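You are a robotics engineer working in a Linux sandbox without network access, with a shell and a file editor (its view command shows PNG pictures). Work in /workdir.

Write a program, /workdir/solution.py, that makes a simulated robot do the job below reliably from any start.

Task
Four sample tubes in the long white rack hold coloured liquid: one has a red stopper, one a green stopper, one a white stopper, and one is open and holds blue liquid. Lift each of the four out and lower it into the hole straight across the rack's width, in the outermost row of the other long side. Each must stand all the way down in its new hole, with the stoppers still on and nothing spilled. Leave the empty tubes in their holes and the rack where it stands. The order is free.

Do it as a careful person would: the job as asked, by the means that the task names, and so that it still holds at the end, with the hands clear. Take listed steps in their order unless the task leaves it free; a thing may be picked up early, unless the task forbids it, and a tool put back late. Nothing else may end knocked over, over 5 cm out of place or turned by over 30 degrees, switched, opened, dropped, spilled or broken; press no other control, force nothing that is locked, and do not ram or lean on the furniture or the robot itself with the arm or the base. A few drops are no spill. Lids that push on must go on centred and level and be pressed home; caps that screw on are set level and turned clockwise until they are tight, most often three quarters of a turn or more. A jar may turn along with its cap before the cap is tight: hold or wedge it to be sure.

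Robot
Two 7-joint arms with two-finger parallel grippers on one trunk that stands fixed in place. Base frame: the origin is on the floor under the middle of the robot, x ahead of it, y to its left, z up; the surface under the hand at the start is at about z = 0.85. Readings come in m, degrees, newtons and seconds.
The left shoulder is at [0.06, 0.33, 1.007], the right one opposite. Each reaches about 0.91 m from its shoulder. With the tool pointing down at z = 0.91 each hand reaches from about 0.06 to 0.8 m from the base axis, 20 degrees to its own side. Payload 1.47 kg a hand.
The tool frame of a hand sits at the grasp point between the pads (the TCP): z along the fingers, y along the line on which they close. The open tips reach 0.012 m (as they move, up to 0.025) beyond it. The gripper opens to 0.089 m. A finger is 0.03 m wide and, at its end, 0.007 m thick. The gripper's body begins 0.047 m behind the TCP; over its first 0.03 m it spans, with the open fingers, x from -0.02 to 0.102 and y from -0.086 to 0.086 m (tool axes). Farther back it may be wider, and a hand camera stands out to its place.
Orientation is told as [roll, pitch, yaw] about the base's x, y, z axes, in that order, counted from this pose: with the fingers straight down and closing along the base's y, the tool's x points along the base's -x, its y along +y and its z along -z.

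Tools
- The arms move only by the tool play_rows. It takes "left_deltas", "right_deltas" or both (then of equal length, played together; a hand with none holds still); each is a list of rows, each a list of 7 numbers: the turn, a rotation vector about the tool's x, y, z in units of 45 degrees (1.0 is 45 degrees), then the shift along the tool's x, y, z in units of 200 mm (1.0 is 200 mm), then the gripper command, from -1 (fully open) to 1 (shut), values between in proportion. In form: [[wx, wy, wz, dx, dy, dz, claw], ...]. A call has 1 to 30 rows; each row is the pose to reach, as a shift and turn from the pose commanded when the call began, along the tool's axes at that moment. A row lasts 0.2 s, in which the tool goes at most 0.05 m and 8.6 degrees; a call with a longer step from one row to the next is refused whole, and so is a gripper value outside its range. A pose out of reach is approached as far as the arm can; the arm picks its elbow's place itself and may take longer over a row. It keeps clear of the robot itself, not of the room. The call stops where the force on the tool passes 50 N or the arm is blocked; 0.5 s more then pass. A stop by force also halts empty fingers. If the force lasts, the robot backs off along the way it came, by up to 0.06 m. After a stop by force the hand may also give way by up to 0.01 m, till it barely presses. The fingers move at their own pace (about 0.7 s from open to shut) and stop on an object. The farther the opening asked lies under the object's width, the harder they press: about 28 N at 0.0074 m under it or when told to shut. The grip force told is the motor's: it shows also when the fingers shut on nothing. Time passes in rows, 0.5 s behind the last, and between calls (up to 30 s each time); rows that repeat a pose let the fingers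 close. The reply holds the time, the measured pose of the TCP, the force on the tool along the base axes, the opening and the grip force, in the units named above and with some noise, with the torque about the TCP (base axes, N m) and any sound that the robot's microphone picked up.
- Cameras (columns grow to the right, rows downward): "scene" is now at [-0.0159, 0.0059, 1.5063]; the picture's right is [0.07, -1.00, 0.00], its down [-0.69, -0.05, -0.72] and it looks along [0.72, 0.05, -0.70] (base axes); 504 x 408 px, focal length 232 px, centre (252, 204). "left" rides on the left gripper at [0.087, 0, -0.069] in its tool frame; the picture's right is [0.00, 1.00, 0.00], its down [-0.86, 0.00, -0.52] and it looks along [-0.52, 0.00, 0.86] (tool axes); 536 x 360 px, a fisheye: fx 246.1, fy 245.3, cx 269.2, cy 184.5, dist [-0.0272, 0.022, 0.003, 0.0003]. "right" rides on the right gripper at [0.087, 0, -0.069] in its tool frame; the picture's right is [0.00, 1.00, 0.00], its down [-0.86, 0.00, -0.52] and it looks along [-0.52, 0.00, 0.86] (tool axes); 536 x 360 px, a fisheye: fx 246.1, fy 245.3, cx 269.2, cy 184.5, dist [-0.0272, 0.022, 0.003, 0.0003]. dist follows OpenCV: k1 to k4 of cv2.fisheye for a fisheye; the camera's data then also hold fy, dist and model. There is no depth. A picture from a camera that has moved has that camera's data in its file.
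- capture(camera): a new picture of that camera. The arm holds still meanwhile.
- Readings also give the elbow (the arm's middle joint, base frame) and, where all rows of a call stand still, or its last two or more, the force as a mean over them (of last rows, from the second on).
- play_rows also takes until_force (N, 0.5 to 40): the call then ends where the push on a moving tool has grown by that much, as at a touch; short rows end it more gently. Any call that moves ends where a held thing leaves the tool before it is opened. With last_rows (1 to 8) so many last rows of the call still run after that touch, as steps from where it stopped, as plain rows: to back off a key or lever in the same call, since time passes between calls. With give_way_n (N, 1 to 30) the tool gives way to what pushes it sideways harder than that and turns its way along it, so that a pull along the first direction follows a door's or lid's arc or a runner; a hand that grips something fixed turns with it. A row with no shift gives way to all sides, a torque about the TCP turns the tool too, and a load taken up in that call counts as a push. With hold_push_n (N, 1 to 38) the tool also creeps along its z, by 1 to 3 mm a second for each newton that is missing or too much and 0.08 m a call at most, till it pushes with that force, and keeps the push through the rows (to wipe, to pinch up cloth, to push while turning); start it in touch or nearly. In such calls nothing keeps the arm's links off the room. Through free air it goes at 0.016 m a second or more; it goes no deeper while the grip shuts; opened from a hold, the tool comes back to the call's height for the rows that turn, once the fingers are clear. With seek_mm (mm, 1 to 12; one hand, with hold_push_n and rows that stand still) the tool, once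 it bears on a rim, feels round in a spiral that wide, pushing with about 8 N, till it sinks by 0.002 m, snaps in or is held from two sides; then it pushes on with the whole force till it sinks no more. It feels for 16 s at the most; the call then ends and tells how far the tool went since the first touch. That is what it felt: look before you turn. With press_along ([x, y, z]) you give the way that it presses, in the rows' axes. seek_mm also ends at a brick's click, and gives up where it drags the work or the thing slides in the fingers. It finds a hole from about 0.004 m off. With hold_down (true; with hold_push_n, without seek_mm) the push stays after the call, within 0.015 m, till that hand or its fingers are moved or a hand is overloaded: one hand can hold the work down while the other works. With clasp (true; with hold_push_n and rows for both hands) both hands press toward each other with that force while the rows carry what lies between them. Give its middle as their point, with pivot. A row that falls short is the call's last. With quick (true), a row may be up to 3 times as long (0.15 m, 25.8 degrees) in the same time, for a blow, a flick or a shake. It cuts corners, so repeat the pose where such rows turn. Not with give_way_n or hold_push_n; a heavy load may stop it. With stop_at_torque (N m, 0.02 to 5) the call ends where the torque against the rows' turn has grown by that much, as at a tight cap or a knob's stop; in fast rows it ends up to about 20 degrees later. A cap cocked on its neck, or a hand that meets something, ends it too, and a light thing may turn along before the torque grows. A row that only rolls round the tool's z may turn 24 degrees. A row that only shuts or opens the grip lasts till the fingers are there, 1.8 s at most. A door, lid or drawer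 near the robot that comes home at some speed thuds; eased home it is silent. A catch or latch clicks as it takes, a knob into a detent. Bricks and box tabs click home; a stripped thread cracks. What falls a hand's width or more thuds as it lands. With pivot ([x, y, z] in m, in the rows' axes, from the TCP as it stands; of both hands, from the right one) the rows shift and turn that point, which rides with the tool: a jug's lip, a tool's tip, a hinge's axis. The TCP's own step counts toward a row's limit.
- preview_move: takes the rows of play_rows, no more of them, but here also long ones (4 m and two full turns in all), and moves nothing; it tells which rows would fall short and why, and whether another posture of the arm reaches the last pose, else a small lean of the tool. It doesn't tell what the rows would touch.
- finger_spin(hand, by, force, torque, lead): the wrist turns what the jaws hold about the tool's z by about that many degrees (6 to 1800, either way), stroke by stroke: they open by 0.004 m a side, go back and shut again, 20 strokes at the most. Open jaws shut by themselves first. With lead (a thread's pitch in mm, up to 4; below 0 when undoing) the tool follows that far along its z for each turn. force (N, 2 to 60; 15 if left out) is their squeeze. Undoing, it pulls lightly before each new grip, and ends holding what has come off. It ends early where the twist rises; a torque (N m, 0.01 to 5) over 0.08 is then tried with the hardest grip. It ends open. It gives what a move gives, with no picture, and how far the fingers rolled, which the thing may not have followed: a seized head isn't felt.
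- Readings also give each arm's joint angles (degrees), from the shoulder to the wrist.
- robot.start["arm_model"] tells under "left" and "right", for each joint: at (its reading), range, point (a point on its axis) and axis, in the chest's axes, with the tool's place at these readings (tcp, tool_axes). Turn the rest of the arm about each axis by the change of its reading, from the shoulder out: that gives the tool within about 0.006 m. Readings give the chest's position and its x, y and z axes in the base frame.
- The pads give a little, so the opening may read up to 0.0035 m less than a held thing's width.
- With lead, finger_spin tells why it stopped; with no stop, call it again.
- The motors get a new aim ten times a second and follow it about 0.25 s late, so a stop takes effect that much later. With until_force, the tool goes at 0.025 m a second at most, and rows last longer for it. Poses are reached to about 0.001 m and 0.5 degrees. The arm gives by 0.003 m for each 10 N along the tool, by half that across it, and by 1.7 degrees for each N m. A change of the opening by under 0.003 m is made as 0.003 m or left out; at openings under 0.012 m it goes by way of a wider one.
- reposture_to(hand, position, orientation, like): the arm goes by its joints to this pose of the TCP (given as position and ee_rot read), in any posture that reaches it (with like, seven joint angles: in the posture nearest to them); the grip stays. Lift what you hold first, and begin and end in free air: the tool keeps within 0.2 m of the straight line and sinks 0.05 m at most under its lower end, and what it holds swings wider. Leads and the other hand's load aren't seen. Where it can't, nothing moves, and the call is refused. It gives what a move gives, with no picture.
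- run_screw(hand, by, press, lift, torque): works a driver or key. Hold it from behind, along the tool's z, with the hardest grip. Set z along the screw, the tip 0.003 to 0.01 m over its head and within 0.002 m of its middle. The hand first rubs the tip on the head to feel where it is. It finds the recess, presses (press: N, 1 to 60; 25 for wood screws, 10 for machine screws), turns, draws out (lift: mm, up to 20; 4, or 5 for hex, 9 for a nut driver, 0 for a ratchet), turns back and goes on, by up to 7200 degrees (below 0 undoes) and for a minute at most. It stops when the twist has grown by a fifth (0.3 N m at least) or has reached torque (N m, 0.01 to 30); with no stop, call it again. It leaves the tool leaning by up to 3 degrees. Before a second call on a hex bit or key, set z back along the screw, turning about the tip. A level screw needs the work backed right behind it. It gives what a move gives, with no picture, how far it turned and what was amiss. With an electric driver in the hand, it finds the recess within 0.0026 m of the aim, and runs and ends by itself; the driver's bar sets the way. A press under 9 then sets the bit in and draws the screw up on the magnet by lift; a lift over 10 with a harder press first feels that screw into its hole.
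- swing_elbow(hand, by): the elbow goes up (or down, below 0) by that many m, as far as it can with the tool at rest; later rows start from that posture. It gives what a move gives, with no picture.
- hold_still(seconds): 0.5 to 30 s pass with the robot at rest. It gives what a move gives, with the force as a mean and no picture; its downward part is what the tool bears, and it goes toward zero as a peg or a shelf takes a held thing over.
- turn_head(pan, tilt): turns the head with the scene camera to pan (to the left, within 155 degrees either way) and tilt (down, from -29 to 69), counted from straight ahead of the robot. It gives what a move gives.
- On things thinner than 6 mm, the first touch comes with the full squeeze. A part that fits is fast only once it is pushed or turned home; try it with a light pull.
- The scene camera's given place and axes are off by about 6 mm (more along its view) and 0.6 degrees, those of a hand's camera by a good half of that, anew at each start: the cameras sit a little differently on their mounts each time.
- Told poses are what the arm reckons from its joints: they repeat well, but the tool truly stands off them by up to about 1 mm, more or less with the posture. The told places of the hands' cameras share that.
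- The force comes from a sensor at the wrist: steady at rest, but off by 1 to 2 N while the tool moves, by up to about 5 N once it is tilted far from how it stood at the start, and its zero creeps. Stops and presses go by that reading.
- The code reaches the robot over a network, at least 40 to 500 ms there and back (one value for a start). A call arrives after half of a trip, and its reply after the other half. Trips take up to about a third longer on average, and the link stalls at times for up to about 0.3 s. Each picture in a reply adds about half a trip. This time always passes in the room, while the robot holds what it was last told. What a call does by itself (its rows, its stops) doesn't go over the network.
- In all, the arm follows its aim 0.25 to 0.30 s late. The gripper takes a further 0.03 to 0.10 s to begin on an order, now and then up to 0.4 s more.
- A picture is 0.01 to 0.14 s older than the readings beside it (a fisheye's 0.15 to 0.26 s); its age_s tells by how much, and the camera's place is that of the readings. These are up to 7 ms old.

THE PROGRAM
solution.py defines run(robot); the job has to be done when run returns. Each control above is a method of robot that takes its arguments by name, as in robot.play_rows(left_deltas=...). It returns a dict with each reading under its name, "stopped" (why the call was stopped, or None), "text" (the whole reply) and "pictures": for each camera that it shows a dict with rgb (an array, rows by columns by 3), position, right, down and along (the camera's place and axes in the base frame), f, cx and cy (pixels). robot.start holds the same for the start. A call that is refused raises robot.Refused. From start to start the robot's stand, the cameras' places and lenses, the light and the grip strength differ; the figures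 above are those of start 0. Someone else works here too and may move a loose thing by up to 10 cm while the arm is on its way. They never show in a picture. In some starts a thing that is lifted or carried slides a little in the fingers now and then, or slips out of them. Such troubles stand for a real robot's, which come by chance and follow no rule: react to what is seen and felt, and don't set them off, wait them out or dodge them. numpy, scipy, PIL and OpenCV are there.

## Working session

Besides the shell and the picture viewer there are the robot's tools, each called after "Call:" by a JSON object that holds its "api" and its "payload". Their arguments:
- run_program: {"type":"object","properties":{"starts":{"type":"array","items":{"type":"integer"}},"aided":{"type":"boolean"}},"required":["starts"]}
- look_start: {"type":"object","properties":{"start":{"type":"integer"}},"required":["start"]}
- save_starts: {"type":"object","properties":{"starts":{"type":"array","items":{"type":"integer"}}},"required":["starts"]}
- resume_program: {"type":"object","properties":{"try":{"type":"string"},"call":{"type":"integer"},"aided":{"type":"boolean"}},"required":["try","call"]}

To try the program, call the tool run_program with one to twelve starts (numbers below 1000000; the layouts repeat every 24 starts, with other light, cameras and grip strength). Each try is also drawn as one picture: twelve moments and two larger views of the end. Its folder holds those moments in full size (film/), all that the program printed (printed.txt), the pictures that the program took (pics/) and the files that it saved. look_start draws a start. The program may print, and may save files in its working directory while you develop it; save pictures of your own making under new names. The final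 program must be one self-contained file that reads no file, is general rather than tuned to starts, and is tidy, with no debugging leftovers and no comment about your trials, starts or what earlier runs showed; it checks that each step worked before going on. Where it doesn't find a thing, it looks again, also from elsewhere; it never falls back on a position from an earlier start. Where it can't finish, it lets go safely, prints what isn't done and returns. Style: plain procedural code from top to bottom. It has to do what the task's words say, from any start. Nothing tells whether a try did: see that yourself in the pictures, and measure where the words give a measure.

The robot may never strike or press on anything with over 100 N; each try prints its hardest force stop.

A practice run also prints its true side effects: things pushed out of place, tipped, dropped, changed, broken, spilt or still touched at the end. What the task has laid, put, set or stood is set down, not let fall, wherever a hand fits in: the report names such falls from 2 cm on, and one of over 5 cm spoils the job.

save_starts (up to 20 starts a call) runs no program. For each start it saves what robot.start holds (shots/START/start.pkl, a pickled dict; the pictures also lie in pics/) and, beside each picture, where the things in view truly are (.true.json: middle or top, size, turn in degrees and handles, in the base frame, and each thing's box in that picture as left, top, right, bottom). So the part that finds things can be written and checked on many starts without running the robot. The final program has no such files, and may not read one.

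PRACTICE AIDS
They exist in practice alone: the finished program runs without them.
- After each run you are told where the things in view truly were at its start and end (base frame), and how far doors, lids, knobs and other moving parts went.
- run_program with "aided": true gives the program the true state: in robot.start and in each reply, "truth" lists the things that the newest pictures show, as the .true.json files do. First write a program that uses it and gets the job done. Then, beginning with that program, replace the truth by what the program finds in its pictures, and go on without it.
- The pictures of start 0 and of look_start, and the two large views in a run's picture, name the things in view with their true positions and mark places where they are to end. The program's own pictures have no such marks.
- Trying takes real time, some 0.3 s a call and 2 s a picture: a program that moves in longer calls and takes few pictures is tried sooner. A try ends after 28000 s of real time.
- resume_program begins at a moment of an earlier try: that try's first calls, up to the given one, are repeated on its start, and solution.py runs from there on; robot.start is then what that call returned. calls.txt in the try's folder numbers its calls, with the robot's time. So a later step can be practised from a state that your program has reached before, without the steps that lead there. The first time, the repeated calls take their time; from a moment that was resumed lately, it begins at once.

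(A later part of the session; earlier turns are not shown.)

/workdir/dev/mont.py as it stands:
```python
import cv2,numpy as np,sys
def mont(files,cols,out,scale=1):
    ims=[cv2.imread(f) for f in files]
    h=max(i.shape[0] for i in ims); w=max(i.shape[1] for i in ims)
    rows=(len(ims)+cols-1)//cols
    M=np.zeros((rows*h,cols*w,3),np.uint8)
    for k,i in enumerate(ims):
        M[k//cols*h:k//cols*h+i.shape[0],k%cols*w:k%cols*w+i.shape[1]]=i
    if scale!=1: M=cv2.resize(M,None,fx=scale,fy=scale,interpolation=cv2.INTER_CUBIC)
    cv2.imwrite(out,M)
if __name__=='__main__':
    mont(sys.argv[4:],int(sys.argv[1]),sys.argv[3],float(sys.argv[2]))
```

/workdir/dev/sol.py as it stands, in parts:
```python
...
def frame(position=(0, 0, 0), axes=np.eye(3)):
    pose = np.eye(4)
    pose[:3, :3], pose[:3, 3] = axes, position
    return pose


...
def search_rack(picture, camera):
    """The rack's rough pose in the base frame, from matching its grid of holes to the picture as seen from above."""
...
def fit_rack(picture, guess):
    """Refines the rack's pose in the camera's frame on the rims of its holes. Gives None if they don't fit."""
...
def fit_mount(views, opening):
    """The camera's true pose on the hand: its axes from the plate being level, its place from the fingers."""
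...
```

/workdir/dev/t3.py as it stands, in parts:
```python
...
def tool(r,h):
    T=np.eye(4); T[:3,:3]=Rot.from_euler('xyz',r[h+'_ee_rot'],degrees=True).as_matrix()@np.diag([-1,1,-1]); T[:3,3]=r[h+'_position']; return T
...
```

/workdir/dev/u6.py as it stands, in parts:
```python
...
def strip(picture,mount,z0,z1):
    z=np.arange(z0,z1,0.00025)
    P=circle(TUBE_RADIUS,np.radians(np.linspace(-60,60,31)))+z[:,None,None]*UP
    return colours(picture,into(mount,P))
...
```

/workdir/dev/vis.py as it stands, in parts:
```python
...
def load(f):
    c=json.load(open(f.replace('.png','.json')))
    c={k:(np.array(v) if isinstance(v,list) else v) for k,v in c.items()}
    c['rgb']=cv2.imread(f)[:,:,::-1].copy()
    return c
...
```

Call:
{"api": "run_program", "payload": {"starts": [101,102,103,104,105,106,107,108]}}

```text
start 101: the program ran to its end; ended at 223 s after 114 calls; force stops 0; side effects: none; picture: runs/011_start101/film.png
truly, at the start (base frame, m): sample tube middle [0.496, -0.107, 0.937], turned -90.0 degrees; white rack front row hole 15 top [0.432, -0.107, 0.887], turned -90.0 degrees; sample tube middle [0.496, -0.061, 0.937], turned -90.0 degrees; white rack front row hole 12 top [0.432, -0.061, 0.887], turned -90.0 degrees; sample tube middle [0.496, -0.015, 0.937], turned -90.0 degrees; white rack front row hole 9 top [0.431, -0.016, 0.887], turned -90.0 degrees; sample tube middle [0.496, 0.031, 0.937], turned -90.0 degrees; white rack front row hole 6 top [0.431, 0.03, 0.887], turned -90.0 degrees; tube stopper middle [0.496, 0.031, 0.989], turned -90.0 degrees; glass test tube middle [0.432, 0.106, 0.937], turned -90.0 degrees; glass test tube middle [0.432, 0.091, 0.937], turned -90.0 degrees; glass test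 tube middle [0.432, 0.076, 0.937], turned -90.0 degrees; tube stopper middle [0.496, -0.014, 0.989], turned -90.0 degrees; glass test tube middle [0.453, 0.106, 0.937], turned -90.0 degrees; glass test tube middle [0.475, 0.106, 0.937], turned -90.0 degrees; tube stopper middle [0.496, -0.06, 0.989], turned -90.0 degrees
truly, at the end (base frame, m): sample tube middle [0.431, -0.107, 0.937], turned -91.0 degrees; white rack front row hole 15 top [0.432, -0.107, 0.887], turned -90.0 degrees; sample tube middle [0.431, -0.062, 0.937], turned -90.0 degrees; white rack front row hole 12 top [0.432, -0.061, 0.887], turned -90.0 degrees; sample tube middle [0.431, -0.016, 0.937], turned -90.0 degrees; white rack front row hole 9 top [0.431, -0.016, 0.887], turned -90.0 degrees; sample tube middle [0.432, 0.029, 0.937], turned -90.0 degrees; white rack front row hole 6 top [0.431, 0.03, 0.887], turned -90.0 degrees; blank tube middle [0.472, 0.426, 0.905], turned -90.0 degrees; glass test tube middle [0.473, 0.451, 0.905], turned -90.0 degrees; glass test tube middle [0.499, 0.424, 0.905], turned -90.0 degrees; glass test tube middle [0.473, 0.477, 0.905], turned -90.0 degrees; glass test tube middle [0.499, 0.451, 0.905], turned -90.0 degrees; glass test tube middle [0.497, 0.477, 0.905], turned -90.0 degrees; glass test tube middle [0.499, 0.503, 0.905], turned -90.0 degrees; controller power switch middle [0.487, -0.544, 0.913], turned to -9.0 degrees (shut -9.0, open 9.0)
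truly, parts that move: controller power switch turns from -9 (shut) to 9 (open) degrees: -9 at the start, -9 to -9 on the way, -9 at the end
All four tubes stand in their new holes.

start 102: the program ran to its end; ended at 224 s after 113 calls; force stops 0; side effects: none; picture: runs/011_start102/film.png
truly, at the start (base frame, m): sample tube middle [0.496, -0.057, 0.937], turned -90.0 degrees; white rack front row hole 15 top [0.432, -0.057, 0.887], turned -90.0 degrees; sample tube middle [0.496, -0.011, 0.937], turned -90.0 degrees; white rack front row hole 12 top [0.432, -0.011, 0.887], turned -90.0 degrees; sample tube middle [0.496, 0.035, 0.937], turned -90.0 degrees; white rack front row hole 9 top [0.431, 0.034, 0.887], turned -90.0 degrees; sample tube middle [0.496, 0.081, 0.937], turned -90.0 degrees; white rack front row hole 6 top [0.431, 0.08, 0.887], turned -90.0 degrees; tube stopper middle [0.496, -0.01, 0.989], turned -90.0 degrees; tube stopper middle [0.496, 0.081, 0.989], turned -90.0 degrees; glass test tube middle [0.432, 0.156, 0.937], turned -90.0 degrees; glass test tube middle [0.432, 0.141, 0.937], turned -90.0 degrees; glass test tube middle [0.432, 0.126, 0.937], turned -90.0 degrees; glass test tube middle [0.453, 0.156, 0.937], turned -90.0 degrees; tube stopper middle [0.496, 0.036, 0.989], turned -90.0 degrees; glass test tube middle [0.475, 0.156, 0.937], turned -90.0 degrees
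truly, at the end (base frame, m): sample tube middle [0.431, -0.057, 0.937], turned -90.0 degrees; white rack front row hole 15 top [0.432, -0.057, 0.887], turned -90.0 degrees; sample tube middle [0.431, -0.012, 0.937], turned -90.0 degrees; white rack front row hole 12 top [0.432, -0.011, 0.887], turned -90.0 degrees; sample tube middle [0.431, 0.034, 0.937], turned -91.0 degrees; white rack front row hole 9 top [0.431, 0.034, 0.887], turned -90.0 degrees; sample tube middle [0.431, 0.08, 0.937], turned -90.0 degrees; white rack front row hole 6 top [0.431, 0.08, 0.887], turned -90.0 degrees; blank tube middle [0.472, 0.476, 0.905], turned -90.0 degrees; glass test tube middle [0.432, 0.156, 0.937], turned -90.0 degrees; controller power switch middle [0.487, -0.494, 0.913], turned to -9.0 degrees (shut -9.0, open 9.0); glass test tube middle [0.453, 0.156, 0.937], turned -90.0 degrees; glass test tube middle [0.432, 0.141, 0.937], turned -90.0 degrees; glass test tube middle [0.499, 0.474, 0.905], turned -90.0 degrees; tube stopper middle [0.431, 0.08, 0.989], turned -90.0 degrees; glass test tube middle [0.475, 0.156, 0.937], turned -90.0 degrees
truly, parts that move: controller power switch turns from -9 (shut) to 9 (open) degrees: -9 at the start, -9 to -9 on the way, -9 at the end
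All four tubes stand in their new holes.

start 103: the program ran to its end; ended at 294 s after 135 calls; force stops 0; side effects: none; picture: runs/011_start103/film.png
truly, at the start (base frame, m): sample tube middle [0.496, -0.157, 0.937], turned -90.0 degrees; white rack front row hole 15 top [0.432, -0.157, 0.887], turned -90.0 degrees; sample tube middle [0.496, -0.111, 0.937], turned -90.0 degrees; white rack front row hole 12 top [0.432, -0.111, 0.887], turned -90.0 degrees; sample tube middle [0.496, -0.065, 0.937], turned -90.0 degrees; white rack front row hole 9 top [0.431, -0.066, 0.887], turned -90.0 degrees; sample tube middle [0.496, -0.019, 0.937], turned -90.0 degrees; white rack front row hole 6 top [0.431, -0.02, 0.887], turned -90.0 degrees; glass test tube middle [0.432, 0.041, 0.937], turned -90.0 degrees; glass test tube middle [0.432, 0.056, 0.937], turned -90.0 degrees; glass test tube middle [0.432, 0.026, 0.937], turned -90.0 degrees; tube stopper middle [0.496, -0.019, 0.989], turned -90.0 degrees; glass test tube middle [0.453, 0.056, 0.937], turned -90.0 degrees; tube stopper middle [0.496, -0.11, 0.989], turned -90.0 degrees; tube stopper middle [0.496, -0.064, 0.989], turned -90.0 degrees; glass test tube middle [0.475, 0.056, 0.937], turned -90.0 degrees
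truly, at the end (base frame, m): sample tube middle [0.431, -0.157, 0.937], turned -88.0 degrees; white rack front row hole 15 top [0.432, -0.157, 0.887], turned -90.0 degrees; sample tube middle [0.432, -0.112, 0.937], turned -90.0 degrees; white rack front row hole 12 top [0.432, -0.111, 0.887], turned -90.0 degrees; sample tube middle [0.432, -0.065, 0.937], turned -90.0 degrees; white rack front row hole 9 top [0.431, -0.066, 0.887], turned -90.0 degrees; sample tube middle [0.431, -0.02, 0.937], turned -90.0 degrees; white rack front row hole 6 top [0.431, -0.02, 0.887], turned -90.0 degrees; tube stopper middle [0.433, -0.112, 0.989], turned -90.0 degrees; tube stopper middle [0.433, -0.064, 0.989], turned -90.0 degrees; tube stopper middle [0.432, -0.02, 0.989], turned -90.0 degrees; blank tube middle [0.472, 0.376, 0.905], turned -90.0 degrees; glass test tube middle [0.473, 0.401, 0.905], turned -90.0 degrees; glass test tube middle [0.473, 0.427, 0.905], turned -90.0 degrees; glass test tube middle [0.499, 0.374, 0.905], turned -90.0 degrees; glass test tube middle [0.499, 0.401, 0.905], turned -90.0 degrees
234.4 watch True slide 0.0 [-4.97 -0.07 99.09]
293.5 right hand out of reach, approached as far as the arm can: row 7 (row 7: joint 1, 7 at its end (1 is at the shoulder); short by 0.026 m and 2.0 degrees)
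Stopped: the hand fell short (out of reach).
All four tubes stand in their new holes.

start 104: the program ran to its end; ended at 232 s after 109 calls; force stops 0; side effects: none; picture: runs/011_start104/film.png
truly, at the start (base frame, m): sample tube middle [0.496, -0.107, 0.937], turned -90.0 degrees; white rack front row hole 15 top [0.432, -0.107, 0.887], turned -90.0 degrees; sample tube middle [0.496, -0.061, 0.937], turned -90.0 degrees; white rack front row hole 12 top [0.432, -0.061, 0.887], turned -90.0 degrees; sample tube middle [0.496, -0.015, 0.937], turned -90.0 degrees; white rack front row hole 9 top [0.431, -0.016, 0.887], turned -90.0 degrees; sample tube middle [0.496, 0.031, 0.937], turned -90.0 degrees; white rack front row hole 6 top [0.431, 0.03, 0.887], turned -90.0 degrees; tube stopper middle [0.496, 0.031, 0.989], turned -90.0 degrees; glass test tube middle [0.432, 0.106, 0.937], turned -90.0 degrees; glass test tube middle [0.432, 0.091, 0.937], turned -90.0 degrees; glass test tube middle [0.432, 0.076, 0.937], turned -90.0 degrees; glass test tube middle [0.453, 0.106, 0.937], turned -90.0 degrees; glass test tube middle [0.475, 0.106, 0.937], turned -90.0 degrees; tube stopper middle [0.496, -0.014, 0.989], turned -90.0 degrees; tube stopper middle [0.496, -0.06, 0.989], turned -90.0 degrees
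truly, at the end (base frame, m): sample tube middle [0.431, -0.107, 0.937], turned -90.0 degrees; white rack front row hole 15 top [0.432, -0.107, 0.887], turned -90.0 degrees; sample tube middle [0.432, -0.061, 0.937], turned -90.0 degrees; white rack front row hole 12 top [0.432, -0.061, 0.887], turned -90.0 degrees; sample tube middle [0.432, -0.016, 0.937], turned -90.0 degrees; white rack front row hole 9 top [0.431, -0.016, 0.887], turned -90.0 degrees; sample tube middle [0.431, 0.029, 0.937], turned -90.0 degrees; white rack front row hole 6 top [0.431, 0.03, 0.887], turned -90.0 degrees; blank tube middle [0.472, 0.426, 0.905], turned -90.0 degrees; glass test tube middle [0.473, 0.451, 0.905], turned -90.0 degrees; glass test tube middle [0.499, 0.424, 0.905], turned -90.0 degrees; glass test tube middle [0.473, 0.477, 0.905], turned -90.0 degrees; glass test tube middle [0.499, 0.451, 0.905], turned -90.0 degrees; glass test tube middle [0.497, 0.477, 0.905], turned -90.0 degrees; glass test tube middle [0.499, 0.503, 0.905], turned -90.0 degrees; controller power switch middle [0.487, -0.544, 0.913], turned to -9.0 degrees (shut -9.0, open 9.0)
truly, parts that move: controller power switch turns from -9 (shut) to 9 (open) degrees: -9 at the start, -9 to -9 on the way, -9 at the end
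All four tubes stand in their new holes.

start 105: the program ran to its end; ended at 213 s after 108 calls; force stops 0; side effects: none; picture: runs/011_start105/film.png
truly, at the start (base frame, m): sample tube middle [0.496, -0.057, 0.937], turned -90.0 degrees; white rack front row hole 15 top [0.432, -0.057, 0.887], turned -90.0 degrees; sample tube middle [0.496, -0.011, 0.937], turned -90.0 degrees; white rack front row hole 12 top [0.432, -0.011, 0.887], turned -90.0 degrees; sample tube middle [0.496, 0.035, 0.937], turned -90.0 degrees; white rack front row hole 9 top [0.431, 0.034, 0.887], turned -90.0 degrees; sample tube middle [0.496, 0.081, 0.937], turned -90.0 degrees; white rack front row hole 6 top [0.431, 0.08, 0.887], turned -90.0 degrees; glass test tube middle [0.432, 0.156, 0.937], turned -90.0 degrees; glass test tube middle [0.453, 0.156, 0.937], turned -90.0 degrees; glass test tube middle [0.432, 0.141, 0.937], turned -90.0 degrees; glass test tube middle [0.475, 0.156, 0.937], turned -90.0 degrees; glass test tube middle [0.432, 0.126, 0.937], turned -90.0 degrees; tube stopper middle [0.496, 0.081, 0.989], turned -90.0 degrees; glass test tube middle [0.497, 0.156, 0.937], turned -90.0 degrees; glass test tube middle [0.497, 0.141, 0.937], turned -90.0 degrees
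truly, at the end (base frame, m): sample tube middle [0.431, -0.057, 0.937], turned -90.0 degrees; white rack front row hole 15 top [0.432, -0.057, 0.887], turned -90.0 degrees; sample tube middle [0.431, -0.012, 0.937], turned -90.0 degrees; white rack front row hole 12 top [0.432, -0.011, 0.887], turned -90.0 degrees; sample tube middle [0.432, 0.034, 0.937], turned -90.0 degrees; white rack front row hole 9 top [0.431, 0.034, 0.887], turned -90.0 degrees; sample tube middle [0.432, 0.08, 0.937], turned -90.0 degrees; white rack front row hole 6 top [0.431, 0.08, 0.887], turned -90.0 degrees; glass test tube middle [0.432, 0.156, 0.937], turned -90.0 degrees; controller power switch middle [0.487, -0.494, 0.913], turned to -9.0 degrees (shut -9.0, open 9.0); blank tube middle [0.472, 0.476, 0.905], turned -90.0 degrees; glass test tube middle [0.453, 0.156, 0.937], turned -90.0 degrees; glass test tube middle [0.432, 0.141, 0.937], turned -90.0 degrees; glass test tube middle [0.473, 0.501, 0.905], turned -90.0 degrees; tube stopper middle [0.431, 0.08, 0.989], turned -90.0 degrees; glass test tube middle [0.499, 0.474, 0.905], turned -90.0 degrees
truly, parts that move: controller power switch turns from -9 (shut) to 9 (open) degrees: -9 at the start, -9 to -9 on the way, -9 at the end
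All four tubes stand in their new holes.

start 106: the program ran to its end; ended at 247 s after 121 calls; force stops 0; side effects: none; picture: runs/011_start106/film.png
truly, at the start (base frame, m): sample tube middle [0.496, -0.157, 0.937], turned -90.0 degrees; white rack front row hole 15 top [0.432, -0.157, 0.887], turned -90.0 degrees; sample tube middle [0.496, -0.111, 0.937], turned -90.0 degrees; white rack front row hole 12 top [0.432, -0.111, 0.887], turned -90.0 degrees; sample tube middle [0.496, -0.065, 0.937], turned -90.0 degrees; white rack front row hole 9 top [0.431, -0.066, 0.887], turned -90.0 degrees; sample tube middle [0.496, -0.019, 0.937], turned -90.0 degrees; white rack front row hole 6 top [0.431, -0.02, 0.887], turned -90.0 degrees; glass test tube middle [0.432, 0.056, 0.937], turned -90.0 degrees; glass test tube middle [0.432, 0.041, 0.937], turned -90.0 degrees; glass test tube middle [0.432, 0.026, 0.937], turned -90.0 degrees; glass test tube middle [0.453, 0.056, 0.937], turned -90.0 degrees; tube stopper middle [0.496, -0.019, 0.989], turned -90.0 degrees; glass test tube middle [0.475, 0.056, 0.937], turned -90.0 degrees; glass test tube middle [0.497, 0.056, 0.937], turned -90.0 degrees; glass test tube middle [0.497, 0.041, 0.937], turned -90.0 degrees
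truly, at the end (base frame, m): sample tube middle [0.431, -0.157, 0.937], turned -91.0 degrees; white rack front row hole 15 top [0.432, -0.157, 0.887], turned -90.0 degrees; sample tube middle [0.431, -0.111, 0.937], turned -90.0 degrees; white rack front row hole 12 top [0.432, -0.111, 0.887], turned -90.0 degrees; sample tube middle [0.431, -0.065, 0.937], turned -90.0 degrees; white rack front row hole 9 top [0.431, -0.066, 0.887], turned -90.0 degrees; sample tube middle [0.431, -0.02, 0.937], turned -90.0 degrees; white rack front row hole 6 top [0.431, -0.02, 0.887], turned -90.0 degrees; blank tube middle [0.472, 0.376, 0.905], turned -90.0 degrees; glass test tube middle [0.473, 0.401, 0.905], turned -90.0 degrees; glass test tube middle [0.473, 0.427, 0.905], turned -90.0 degrees; tube stopper middle [0.43, -0.11, 0.989], turned -90.0 degrees; glass test tube middle [0.499, 0.374, 0.905], turned -90.0 degrees; glass test tube middle [0.499, 0.401, 0.905], turned -90.0 degrees; glass test tube middle [0.497, 0.427, 0.905], turned -90.0 degrees; glass test tube middle [0.499, 0.453, 0.905], turned -90.0 degrees
All four tubes stand in their new holes.

start 107: the program ran to its end; ended at 257 s after 116 calls; force stops 0; side effects: none; picture: runs/011_start107/film.png
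truly, at the start (base frame, m): sample tube middle [0.496, -0.107, 0.937], turned -90.0 degrees; white rack front row hole 15 top [0.432, -0.107, 0.887], turned -90.0 degrees; sample tube middle [0.496, -0.061, 0.937], turned -90.0 degrees; white rack front row hole 12 top [0.432, -0.061, 0.887], turned -90.0 degrees; sample tube middle [0.496, -0.015, 0.937], turned -90.0 degrees; white rack front row hole 9 top [0.431, -0.016, 0.887], turned -90.0 degrees; sample tube middle [0.496, 0.031, 0.937], turned -90.0 degrees; white rack front row hole 6 top [0.431, 0.03, 0.887], turned -90.0 degrees; glass test tube middle [0.432, 0.106, 0.937], turned -90.0 degrees; glass test tube middle [0.432, 0.091, 0.937], turned -90.0 degrees; glass test tube middle [0.432, 0.076, 0.937], turned -90.0 degrees; glass test tube middle [0.453, 0.106, 0.937], turned -90.0 degrees; tube stopper middle [0.496, 0.031, 0.989], turned -90.0 degrees; glass test tube middle [0.475, 0.106, 0.937], turned -90.0 degrees; glass test tube middle [0.497, 0.106, 0.937], turned -90.0 degrees; glass test tube middle [0.497, 0.091, 0.937], turned -90.0 degrees
truly, at the end (base frame, m): sample tube middle [0.431, -0.107, 0.937], turned -90.0 degrees; white rack front row hole 15 top [0.432, -0.107, 0.887], turned -90.0 degrees; sample tube middle [0.431, -0.061, 0.937], turned -90.0 degrees; white rack front row hole 12 top [0.432, -0.061, 0.887], turned -90.0 degrees; sample tube middle [0.431, -0.016, 0.937], turned -90.0 degrees; white rack front row hole 9 top [0.431, -0.016, 0.887], turned -90.0 degrees; sample tube middle [0.432, 0.029, 0.937], turned -90.0 degrees; white rack front row hole 6 top [0.431, 0.03, 0.887], turned -90.0 degrees; blank tube middle [0.472, 0.426, 0.905], turned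 -90.0 degrees; glass test tube middle [0.473, 0.451, 0.905], turned -90.0 degrees; glass test tube middle [0.499, 0.424, 0.905], turned -90.0 degrees; glass test tube middle [0.473, 0.477, 0.905], turned -90.0 degrees; glass test tube middle [0.499, 0.451, 0.905], turned -90.0 degrees; glass test tube middle [0.497, 0.477, 0.905], turned -90.0 degrees; glass test tube middle [0.499, 0.503, 0.905], turned -90.0 degrees; controller power switch middle [0.487, -0.544, 0.913], turned to -9.0 degrees (shut -9.0, open 9.0)
truly, parts that move: controller power switch turns from -9 (shut) to 9 (open) degrees: -9 at the start, -9 to -9 on the way, -9 at the end
All four tubes stand in their new holes.

start 108: the program ran to its end; ended at 225 s after 108 calls; force stops 0; side effects: none; picture: runs/011_start108/film.png
truly, at the start (base frame, m): sample tube middle [0.496, -0.057, 0.937], turned -90.0 degrees; white rack front row hole 15 top [0.432, -0.057, 0.887], turned -90.0 degrees; sample tube middle [0.496, -0.011, 0.937], turned -90.0 degrees; white rack front row hole 12 top [0.432, -0.011, 0.887], turned -90.0 degrees; sample tube middle [0.496, 0.035, 0.937], turned -90.0 degrees; white rack front row hole 9 top [0.431, 0.034, 0.887], turned -90.0 degrees; sample tube middle [0.496, 0.081, 0.937], turned -90.0 degrees; white rack front row hole 6 top [0.431, 0.08, 0.887], turned -90.0 degrees; tube stopper middle [0.496, 0.081, 0.989], turned -90.0 degrees; tube stopper middle [0.496, 0.036, 0.989], turned -90.0 degrees; glass test tube middle [0.432, 0.141, 0.937], turned -90.0 degrees; glass test tube middle [0.432, 0.156, 0.937], turned -90.0 degrees; glass test tube middle [0.432, 0.126, 0.937], turned -90.0 degrees; tube stopper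 middle [0.496, -0.01, 0.989], turned -90.0 degrees; glass test tube middle [0.453, 0.156, 0.937], turned -90.0 degrees; glass test tube middle [0.475, 0.156, 0.937], turned -90.0 degrees
truly, at the end (base frame, m): sample tube middle [0.431, -0.057, 0.937], turned -89.0 degrees; white rack front row hole 15 top [0.432, -0.057, 0.887], turned -90.0 degrees; sample tube middle [0.432, -0.011, 0.937], turned -90.0 degrees; white rack front row hole 12 top [0.432, -0.011, 0.887], turned -90.0 degrees; sample tube middle [0.432, 0.034, 0.937], turned -90.0 degrees; white rack front row hole 9 top [0.431, 0.034, 0.887], turned -90.0 degrees; sample tube middle [0.432, 0.08, 0.937], turned -90.0 degrees; white rack front row hole 6 top [0.431, 0.08, 0.887], turned -90.0 degrees; glass test tube middle [0.432, 0.156, 0.937], turned -90.0 degrees; blank tube middle [0.472, 0.476, 0.905], turned -90.0 degrees; controller power switch middle [0.487, -0.494, 0.913], turned to -9.0 degrees (shut -9.0, open 9.0); glass test tube middle [0.453, 0.156, 0.937], turned -90.0 degrees; glass test tube middle [0.432, 0.141, 0.937], turned -90.0 degrees; glass test tube middle [0.473, 0.501, 0.905], turned -90.0 degrees; tube stopper middle [0.432, 0.08, 0.989], turned -90.0 degrees; glass test tube middle [0.499, 0.474, 0.905], turned -90.0 degrees
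truly, parts that move: controller power switch turns from -9 (shut) to 9 (open) degrees: -9 at the start, -9 to -9 on the way, -9 at the end
All four tubes stand in their new holes.
```

```bash
cd /workdir; cat > dev/stat.py <<'E'
import sys,re,numpy as np
np.set_printoptions(precision=2,suppress=True,linewidth=200)
num=lambda s:np.array([float(x) for x in s.split()])
E=[];C=[]
for run in sys.argv[1:]:
    L=open(run+'/log.txt').read().split('\n'); o=[]; grips=set()
    last=None
    for i,l in enumerate(L):
        m=re.match(r'move (\S+) \w+ \[(.*?)\] err \[(.*?)\] \[(.*?)\] F \[(.*?)\] w (\S+) (\S+) (\{.*?\}) (\w+)',l)
        if m:
            p,e=num(m[2]),num(m[3])
            if float(m[6])<0.02: grips.add(round(float(m[7])))
            if m[9]=='False': o.append('%s:z%.0f(%s)'%(m[1],p[2],m[8][15:-1].strip()))
            if '1.5' in m[8]: E.append(e[:2])
    w=[re.search(r'off \[(.*?)\]',l)[1] for l in L if 'watch' in l]
    fl=[num(x)[2] for x in w if num(x)[2]<-55]
    print(run[5:],'grip',sorted(grips),'floor',np.array(fl),' '.join(o))
E=np.array(E); print(E.mean(0),E.std(0))
E
python3 dev/stat.py runs/011_*; grep -v '   look' runs/011_start103/log.txt | awk '$1=="move"{t=$2} t>205 && t<265' | cut -c1-220
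```

```text
011_start101 grip [3, 4, 5, 6] floor [-64.49 -64.83 -64.76 -64.69] 46.6:z1054(1.5) 68.3:z995(1.5) 115.4:z987(1.5) 162.7:z986(1.5) 209.8:z987(1.5)
011_start102 grip [3, 4, 6] floor [-64.62 -64.69 -64.64 -64.57] 56.8:z994(1.5) 91.3:z1047(1.5) 113.6:z988(1.5) 162.1:z987(1.5) 210.8:z986(1.5)
011_start103 grip [3, 4, 5, 7, 8] floor [-64.65 -64.73 -64.66 -64.61] 78.9:z994(1.5) 134.7:z986(1.5) 190.6:z986(1.5) 245.2:z1046(1.5) 269.4:z987(1.5) 293.5:z1155()
011_start104 grip [2, 3, 4, 5, 6] floor [-64.63 -64.71 -64.7  -64.56] 63.3:z995(1.5) 115.1:z987(1.5) 166.2:z987(1.5) 217.0:z987(1.5)
011_start105 grip [3, 4, 5, 6, 7] floor [-64.48 -64.72 -64.62 -64.68] 55.1:z996(1.5) 103.6:z988(1.5) 151.5:z987(1.5) 199.2:z987(1.5)
011_start106 grip [2, 3, 4, 6, 7] floor [-64.48 -65.   -64.7  -64.63] 60.9:z1025(1.5) 84.4:z994(1.5) 134.5:z987(1.5) 184.1:z987(1.5) 233.8:z986(1.5)
011_start107 grip [2, 3, 4, 6, 7] floor [-64.66 -64.79 -64.63 -64.65] 60.8:z1020(1.5) 84.9:z995(1.5) 137.4:z987(1.5) 189.1:z987(1.5) 241.8:z988(1.5)
011_start108 grip [3, 4, 5, 6, 10, 11, 12] floor [-64.6  -64.68 -64.65 -64.59] 58.0:z995(1.5) 109.6:z987(1.5) 160.0:z987(1.5) 210.6:z987(1.5)
[-0.09 -0.07] [0.4  0.33]
move 206.0 right [ 458.1  -31.3 1082.4] err [-0.68 -0.56  0.59] [ 0.   -0.3  -0.09] F [0.32, 0.21, 0.03] w 0.0888 0.1 {} True 
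move 208.9 right [ 436.7   18.8 1052.4] err [-0.04 -0.45  0.2 ] [ 0.27 -0.3  -0.06] F [0.94, 0.4, -0.28] w 0.0888 0.1 {} True 
move 211.6 right [ 436.6  -81.5 1051.6] err [-0.65 -0.62 -0.37] [ 0.18 -0.2  -0.12] F [0.38, -0.37, -0.08] w 0.0888 0.0 {} True 
   mount (array([ 3.69,  0.4 , -0.34]), array([-0.2 , -0.18, -0.02]))
   samples {'red-stoppered': (3, 9), 'green-stoppered': (0, 6), 'white-stoppered': (0, 3), 'open blue': (0, 0)} [ 0.05  0.53 -0.    0.35  0.69  1.02  0.03  0.24]
move 214.5 right [ 495.7  -20.2 1042.1] err [-0.74 -0.02  0.35] [ 0.1  -0.1  -0.01] F [0.58, -0.04, -0.41] w 0.0256 0.1 {} True 
move 219.0 right [495.4 -20.1 986.7] err [-0.4  -0.33  0.04] [ 0.   -0.1  -0.07] F [0.2, -0.04, 0.03] w 0.0256 0.1 {'until_force': 4} True 
move 221.5 right [495.4 -20.  986.8] err [-0.4  -0.23  0.14] [ 0.   -0.1  -0.07] F [0.22, -0.02, 0.07] w 0.0136 3.9 {} True 
move 228.4 right [ 495.1  -20.7 1106.3] err [-0.7  -0.93  0.04] [ 0.1  -0.1  -0.07] F [0.13, 0.0, -0.15] w 0.0136 3.6 {'until_force': 4} True 
move 231.1 right [ 430.3  -20.5 1105.9] err [-0.82 -0.31 -0.35] [ 0.  -0.1 -0.1] F [0.27, 0.09, -0.09] w 0.0136 3.8 {} True 
   watch True foot [ 0.62 -0.21 99.09] slide 0.00 off [-1.7  -0.43 54.7 ]
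move 234.4 right [ 430.7  -20.7 1059.1] err [-0.66 -0.35 -0.1 ] [-0.12 -0.24 -0.  ] F [0.53, 0.27, -0.33] w 0.0136 3.8 {} True 
   watch True foot [-4.97 -0.07 99.09] slide 0.00 off [ 5.35 -0.08  8.  ]
move 236.9 right [ 430.9  -21.6 1059.1] err [-0.44 -0.9  -0.2 ] [ 0.16 -0.27 -0.05] F [0.12, -0.17, -0.23] w 0.0136 4.0 {} True 
   watch True foot [-0.68 -0.12 99.09] slide 0.00 off [-4.21 -0.97  7.85]
move 239.2 right [ 430.6  -21.1 1059.3] err [-0.68 -0.71 -0.02] [-0.07 -0.19 -0.14] F [0.24, 0.19, -0.29] w 0.0136 3.5 {} True 
   watch True foot [-0.05 -0.11 99.09] slide 0.00 off [-0.97 -0.61  8.  ]
move 242.2 right [ 430.4  -21.2 1054.2] err [-0.88 -0.61 -0.1 ] [-0.06 -0.33 -0.11] F [0.51, -0.04, -0.42] w 0.0136 4.6 {'until_force': 2} True 
move 245.2 right [ 430.8  -21.3 1046.3] err [-0.48 -0.71 17.  ] [-0.06 -0.33 -0.11] F [0.3, -0.1, 0.2] w 0.0136 3.7 {'until_force': 1.5} False stopped in row 11 (right hand): FORCE; the commanded pose now lies on the row
move 246.9 right [ 430.4  -20.9 1059.7] err [-0.4  0.4  0.4] [0. 0. 0.] F [0.37, 0.22, -0.39] w 0.0136 4.0 {} True 
move 248.4 right [ 431.4  -20.5 1059.4] err [0.12 0.09 0.1 ] [-0.06  0.17  0.39] F [0.39, 0.08, -0.34] w 0.0136 3.8 {} True 
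   watch True foot [ 0.31 -0.13 99.09] slide 0.00 off [-0.62 -0.11  8.2 ]
move 251.5 right [ 431.4  -20.6 1054. ] err [ 0.03 -0.07 -0.2 ] [-0.08  0.38  0.41] F [0.57, 0.25, -0.27] w 0.0136 4.1 {'until_force': 2} True 
move 258.2 right [ 431.3  -20.6 1029.4] err [-0.07 -0.07  0.2 ] [0.02 0.38 0.41] F [0.38, 0.13, -0.51] w 0.0136 4.0 {'until_force': 1.5} True 
move 264.3 right [ 431.4  -20.3 1005.3] err [0.03 0.23 0.1 ] [-0.08  0.38  0.41] F [0.19, 0.03, -0.57] w 0.0136 3.7 {'until_force': 1.5} True 
```

```bash
cd /workdir; grep -m1 -o "stopped in row.*" runs/011_start103/log.txt; python3 - <<'E'
import pickle,cv2,numpy as np,sys
sys.path.insert(0,'dev')
from sol import *
V=pickle.load(open('runs/011_start103/views.pkl','rb'))
idx=[i for i,v in enumerate(V) if abs(v['tool'][1,3]+0.0207)<0.002 and abs(v['tool'][0,3]-0.431)<0.002 and v['tool'][2,3]>1.05]
print(idx)
ims=[cv2.resize(V[i]['picture']['rgb'][140:240,240:300,::-1],None,fx=5,fy=5,interpolation=cv2.INTER_CUBIC) for i in idx]
cv2.imwrite('view/a.png',np.hstack(ims))
E
grep -n "out of reach" -B8 runs/011_start103/log.txt | cut -c1-200 | tail -4
```

```text
stopped in row 21 (right hand): FORCE; the commanded pose now lies on the row's line, as far along as the tool got
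[38, 39, 40, 41, 42]
156-   look [463.86 -50.49 952.54] [0.08 0.02 0.05]
157-   mount (array([ 3.6 ,  0.44, -0.53]), array([-0.16, -0.13, -0.05]))
158-   samples {'red-stoppered': (0, 9), 'green-stoppered': (0, 6), 'white-stoppered': (0, 3), 'open blue': (0, 0)} [0.05 0.55 0.   0.35 0.69 0.98 0.03 0.23]
159:move 293.5 right [ 360.1 -275.7 1154.9] err [ 30.1  84.3 -45.1] [ 0.03 -7.8  -0.99] F [0.2, 0.2, 0.0] w 0.0888 0.1 {} False  right hand out of reach, approached as far as the arm can: row 7 (row 7
```

View /workdir/view/a.png

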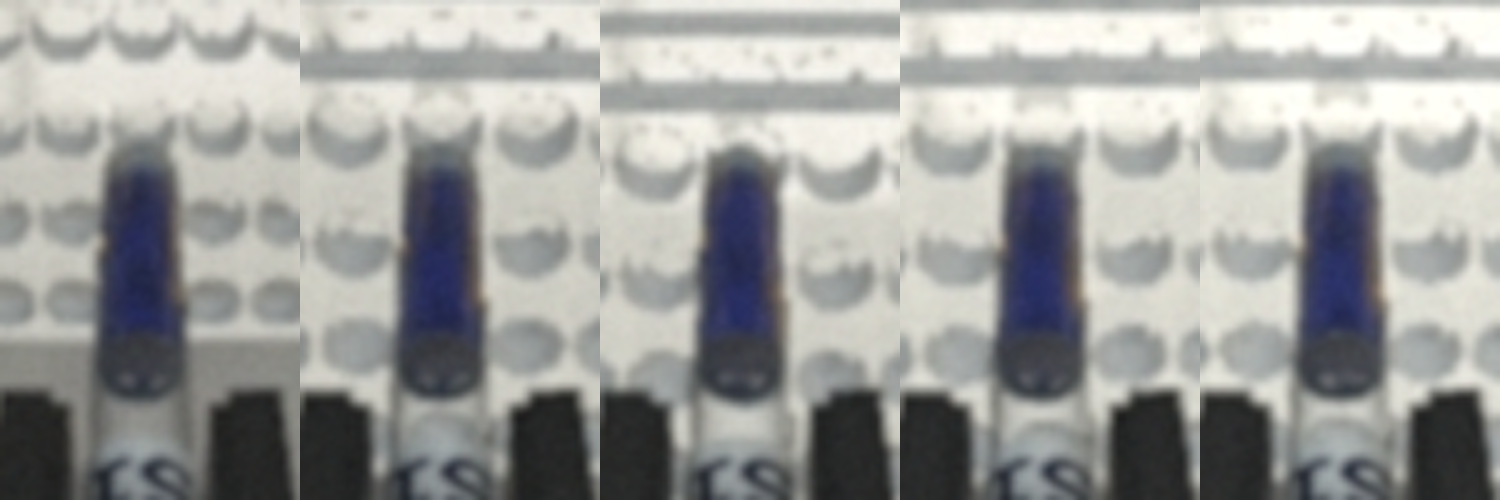

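```bash
cd /workdir; grep -v '   look' runs/011_start103/log.txt | awk '$1=="move"{t=$2} t<30 || (t>80 && t<108) || (t>190 && t<207)' | cut -c1-170; python3 - <<'E'
import pickle
st=pickle.load(open('shots/0/start.pkl','rb'))
for h in ('left','right'):
    m=st['arm_model'][h]; print(h,m.keys() if isinstance(m,dict) else type(m))
    print([ (j['at'],j['range']) for j in m['joints']])
E
```

```text
move 3.0 left [ 329.3  360.1 1200.1] err [-0.7  0.1  0.1] [0.  0.1 0. ] F [-0.28, 0.49, -0.05] w 0.0888 0.1 {} True 
move 4.9 right [ 329.3 -360.2 1199.8] err [-0.7 -0.2 -0.2] [ 0.   0.  -0.1] F [-0.52, -0.55, 0.17] w 0.0888 0.1 {} True 
move 10.7 left [ 420.3   49.9 1200.3] err [ 0.3 -0.1  0.3] [ 0.1  0.1 -0. ] F [0.1, -0.51, 0.07] w 0.0888 0.0 {} True 
move 16.9 left [ 329.7  360.8 1200.1] err [-0.3  0.8  0.1] [-0.1 -0.1 -0. ] F [-0.35, 0.3, -0.39] w 0.0888 0.0 {} True 
move 20.1 right [ 472.9  -48.9 1078.3] err [ 0.31 -0.46 -0.19] [ 0.    0.   -0.26] F [0.52, 0.59, -0.03] w 0.0888 0.1 {} True 
move 27.4 right [ 420.4  -50.  1200. ] err [0.4 0.  0. ] [ 0.   0.  -0.1] F [-0.5, -0.29, 0.66] w 0.0888 0.2 {} True 
move 81.3 right [ 433. -157.  994.] err [0.1 0.1 0. ] [0. 0. 0.] F [0.31, -0.16, 0.05] w 0.0256 0.1 {} True 
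move 83.7 right [ 432.4 -157.4 1042.6] err [-0.5  -0.3   0.18] [0. 0. 0.] F [0.07, -0.65, 0.18] w 0.0256 0.1 {} True 
move 85.8 right [ 473.1  -50.1 1082.5] err [-0.58  0.28  0.1 ] [-0.1   0.2   0.16] F [0.47, -0.26, -0.01] w 0.0888 0.2 {} True 
move 88.7 right [ 450.9   -1.  1051.6] err [-0.32 -0.64 -0.87] [-0.    0.1  -0.17] F [0.57, 0.3, -0.21] w 0.0888 0.0 {} True 
move 91.3 right [ 451.6 -101.2 1051.9] err [-0.5  -0.46  0.2 ] [-0.09  0.1  -0.  ] F [0.39, -0.59, -0.2] w 0.0888 0.1 {} True 
   mount (array([ 3.83,  0.78, -0.63]), array([-0.12, -0.15,  0.12]))
   samples {'red-stoppered': (3, 9), 'green-stoppered': (3, 6), 'white-stoppered': (3, 3), 'open blue': (0, 0)} [0.1  0.54 0.   0.34 0.78 0.97 0.03 0.19]
move 94.3 right [ 495.8 -112.  1042. ] err [-0.32 -0.67  0.05] [ 0.    0.2  -0.03] F [0.37, -0.16, -0.15] w 0.0256 0.0 {} True 
move 98.8 right [ 495.3 -111.9  987. ] err [-0.65 -0.63  0.2 ] [ 0.    0.1  -0.09] F [-0.13, -0.18, -0.21] w 0.0256 0.0 {'until_force': 4} True 
move 101.2 right [ 495.4 -112.   986.4] err [-0.55 -0.73 -0.4 ] [-0.1   0.1  -0.09] F [0.1, -0.33, 0.06] w 0.0136 4.1 {} True 
move 190.6 right [430.8 -66.1 986.4] err [-0.23  0.15  3.77] [-0.24  0.38 -0.05] F [0.2, -0.4, 0.5] w 0.0136 4.0 {'until_force': 1.5} False stopped in row 22 (right hand)
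   watch True foot [-0.72  0.28 98.84] slide 0.00 off [ -1.28  -0.46 -64.66]
move 193.1 right [430.9 -66.1 986.4] err [0.1 0.  0. ] [0. 0. 0.] F [0.09, -0.36, -0.16] w 0.026 0.2 {} True 
move 195.6 right [ 430.3  -66.6 1042.5] err [-0.5 -0.5  0.2] [ 0.1 -0.  -0. ] F [0.16, -0.3, -0.16] w 0.026 0.1 {} True 
move 197.3 right [ 473.   -50.4 1082.5] err [-0.66  0.35  0.17] [ 0.1  -0.2   0.09] F [0.58, -0.3, 0.14] w 0.0888 0.2 {} True 
move 200.2 right [ 450.8   -1.  1051.9] err [-0.74 -0.68 -0.5 ] [ 0.18 -0.3   0.08] F [0.79, 0.41, -0.23] w 0.0888 0.1 {} True 
move 203.1 right [ 451.2 -101.4 1051.3] err [-0.83 -0.4  -0.38] [ 0.18 -0.3   0.06] F [0.5, -0.27, -0.17] w 0.0888 0.1 {} True 
   mount None
move 206.0 right [ 458.1  -31.3 1082.4] err [-0.68 -0.56  0.59] [ 0.   -0.3  -0.09] F [0.32, 0.21, 0.03] w 0.0888 0.1 {} True 
left dict_keys(['at', 'range', 'point', 'axis', 'slides', 'tcp', 'tool_axes'])Traceback (most recent call last):
  File "<stdin>", line 5, in <module>
KeyError: 'joints'
```

```bash
cd /workdir; sed -n 1,26p runs/011_start103/log.txt | cut -c1-170; python3 - <<'E'
import pickle
st=pickle.load(open('shots/0/start.pkl','rb'))
for h in ('left','right'):
    m=st['arm_model'][h]; print(h,m['at'],m['range'])
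E
grep -c "mount None" runs/011*/log.txt; python3 dev/mont.py 3 1 view/a.png $(ls runs/011_start103/pics/*.png | sed -n 4,12p)
```

```text
move 3.0 left [ 329.3  360.1 1200.1] err [-0.7  0.1  0.1] [0.  0.1 0. ] F [-0.28, 0.49, -0.05] w 0.0888 0.1 {} True 
move 4.9 right [ 329.3 -360.2 1199.8] err [-0.7 -0.2 -0.2] [ 0.   0.  -0.1] F [-0.52, -0.55, 0.17] w 0.0888 0.1 {} True 
move 10.7 left [ 420.3   49.9 1200.3] err [ 0.3 -0.1  0.3] [ 0.1  0.1 -0. ] F [0.1, -0.51, 0.07] w 0.0888 0.0 {} True 
   look [462.59 -48.47 948.58] [0.71 0.51 0.16]
move 16.9 left [ 329.7  360.8 1200.1] err [-0.3  0.8  0.1] [-0.1 -0.1 -0. ] F [-0.35, 0.3, -0.39] w 0.0888 0.0 {} True 
move 20.1 right [ 472.9  -48.9 1078.3] err [ 0.31 -0.46 -0.19] [ 0.    0.   -0.26] F [0.52, 0.59, -0.03] w 0.0888 0.1 {} True 
move 27.4 right [ 420.4  -50.  1200. ] err [0.4 0.  0. ] [ 0.   0.  -0.1] F [-0.5, -0.29, 0.66] w 0.0888 0.2 {} True 
   look [467.02 -52.25 950.63] [-0.29  1.07 -0.05]
move 30.3 right [ 462.5  -32.9 1081. ] err [ 0.46 -0.65  0.37] [-0.1   0.   -0.04] F [0.37, 0.25, -0.46] w 0.0888 0.0 {} True 
   look [467.05 -51.99 951.26] [-0.28  0.06  0.02]
move 33.1 right [ 440.3   17.6 1050.6] err [ 0.28 -0.4  -0.35] [-0.09  0.2  -0.17] F [0.42, 0.28, 0.07] w 0.0888 0.0 {} True 
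   look [466.85 -51.88 952.59] [-0.14  0.16  0.01]
move 35.8 right [ 440.   -82.3 1052.7] err [ 0.15 -0.41 -0.04] [-0.09  0.2  -0.15] F [0.3, -0.69, 0.03] w 0.0888 0.0 {} True 
   look [467.18 -51.74 952.52] [-0.18  0.09 -0.1 ]
   mount (array([ 3.55,  0.22, -0.53]), array([-0.23, -0.1 , -0.09]))
   samples {'red-stoppered': (3, 9), 'green-stoppered': (3, 6), 'white-stoppered': (3, 3), 'open blue': (3, 0)} [0.05 0.53 0.   0.34 0.67 0.97 0.03 0.23]
move 38.9 right [ 496.8 -157.5 1042.3] err [ 0.36 -0.3   0.46] [0.   0.   0.01] F [0.25, -0.2, -0.08] w 0.0256 0.1 {} True 
   look [463.67 -50.39 952.16] [-0.05  0.12  0.14]
move 43.0 right [ 496.4 -157.8  993.9] err [ 0.04 -0.95 -0.28] [ 0.   -0.1  -0.04] F [0.1, -0.19, -0.24] w 0.0256 0.1 {'until_force': 4} True 
   look [463.56 -50.54 952.12] [-0.07  0.08  0.15]
move 45.4 right [ 496.5 -157.8  994. ] err [ 0.14 -0.95 -0.18] [ 0.   -0.1  -0.04] F [0.03, -0.12, -0.18] w 0.0124 8.0 {} True 
   look [463.67 -50.56 952.19] [-0.07  0.06  0.15]
move 52.2 right [ 496.5 -157.3 1113. ] err [ 0.14 -0.45 -0.4 ] [ 0.   -0.1  -0.04] F [0.03, -0.05, -0.19] w 0.0124 7.4 {'until_force': 4} True 
move 54.9 right [ 432.  -158.1 1114.2] err [ 0.48 -0.91  0.63] [ 0.   -0.1  -0.05] F [-0.25, 0.11, -0.27] w 0.0124 7.9 {} True 
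   look [463.59 -50.67 952.08] [-0.08  0.06  0.12]
   watch True foot [  0.16   0.34 106.21] slide 0.00 off [ 0.59 -0.56 55.74]
left [86.72, -31.36, -47.03, 106.34, -22.5, 95.73, -138.19] [[-175.0, 175.0], [-116.0, 118.0], [-175.0, 175.0], [-3.0, 181.0], [-175.0, 175.0], [-95.0, 178.0], [-175.0, 175.0]]
right [68.32, -31.73, -27.58, 117.35, -14.14, 91.28, -136.11] [[-175.0, 175.0], [-116.0, 118.0], [-175.0, 175.0], [-3.0, 181.0], [-175.0, 175.0], [-95.0, 178.0], [-175.0, 175.0]]
runs/011_start101/log.txt:0
runs/011_start102/log.txt:0
runs/011_start103/log.txt:2
runs/011_start104/log.txt:0
runs/011_start105/log.txt:0
runs/011_start106/log.txt:0
runs/011_start107/log.txt:0
runs/011_start108/log.txt:0
```

View /workdir/view/a.png

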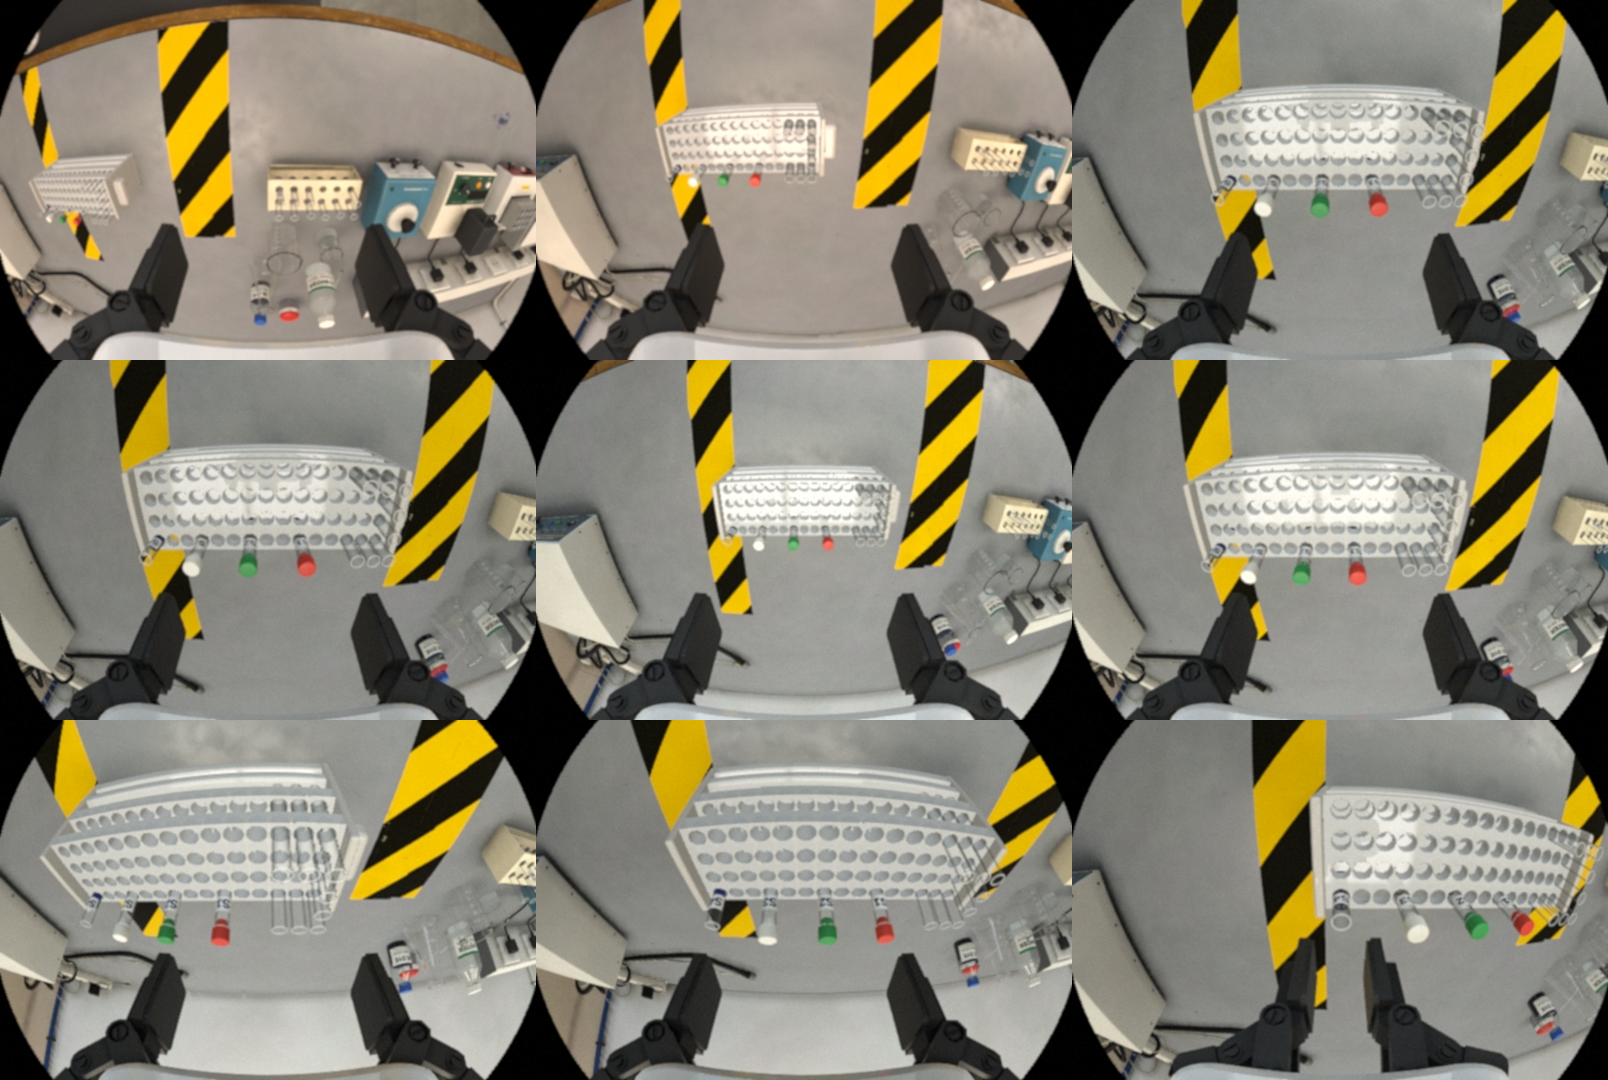

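```bash
cd /workdir; cat > dev/lib.py <<'E'
import sys,pickle,glob,json,time; sys.path.insert(0,'dev')
import sol
from sol import *
np.set_printoptions(precision=2,suppress=True,linewidth=220)
def loadpic(f):
    d=json.load(open(f[:-4]+'.json')); d['rgb']=cv2.imread(f)[...,::-1].copy(); return d
def told(c):
    return frame(c['position'],Rotation.from_matrix(np.array([c['right'],c['down'],c['along']]).T).as_matrix())
def views(run): return [SimpleNamespace(**v) for v in pickle.load(open(run+'/views.pkl','rb'))]
def surveys(V):
    return [V[i:i+3] for i in range(len(V)-2) if V[i].tool[2,2]<-0.99 and V[i+1].tool[2,2]>-0.95 and V[i+2].tool[2,2]>-0.95]
LAST=[]
_fo=sol.fit_outline
def fo(*a):
    r=_fo(*a); LAST.append(r); return r
sol.fit_outline=fo
E
cat > dev/u10.py <<'E'
from lib import *
fs=sorted(glob.glob('runs/011_start103/pics/*.png'))[3:12]
for f in fs[:5]:
    c=loadpic(f); cam=told(c); P=search_rack(c,cam); LAST.clear(); G=fit_rack(c,np.linalg.inv(cam)@P)
    print(f[-13:],P[:3,3]*1e3,Rotation.from_matrix(P[:3,:3]).as_rotvec(degrees=True),[(round(s,2),x[:3]*1e3) for x,s in LAST],G is not None)
for run in sorted(glob.glob('runs/011_*')):
    V=views(run); sh=[]
    for v in V:
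        LAST.clear(); fit_rack(v.picture,v.rack); sh.append(LAST[-1][1])
    ms=[]
    for vs in surveys(V):
        fit_mount(vs,0.0888); ms.append(LAST[-1][1])
    print(run[5:],'rack share min %.2f med %.2f'%(min(sh),np.median(sh)),'finger',np.array(ms))
E
PYTHONPATH=dev python3 dev/u10.py
```

```text
Traceback (most recent call last):
  File "/workdir/dev/u10.py", line 1, in <module>
    from lib import *
  File "/workdir/dev/lib.py", line 2, in <module>
    import sol
  File "/workdir/dev/sol.py", line 8, in <module>
    import cv2
ModuleNotFoundError: No module named 'cv2'
```

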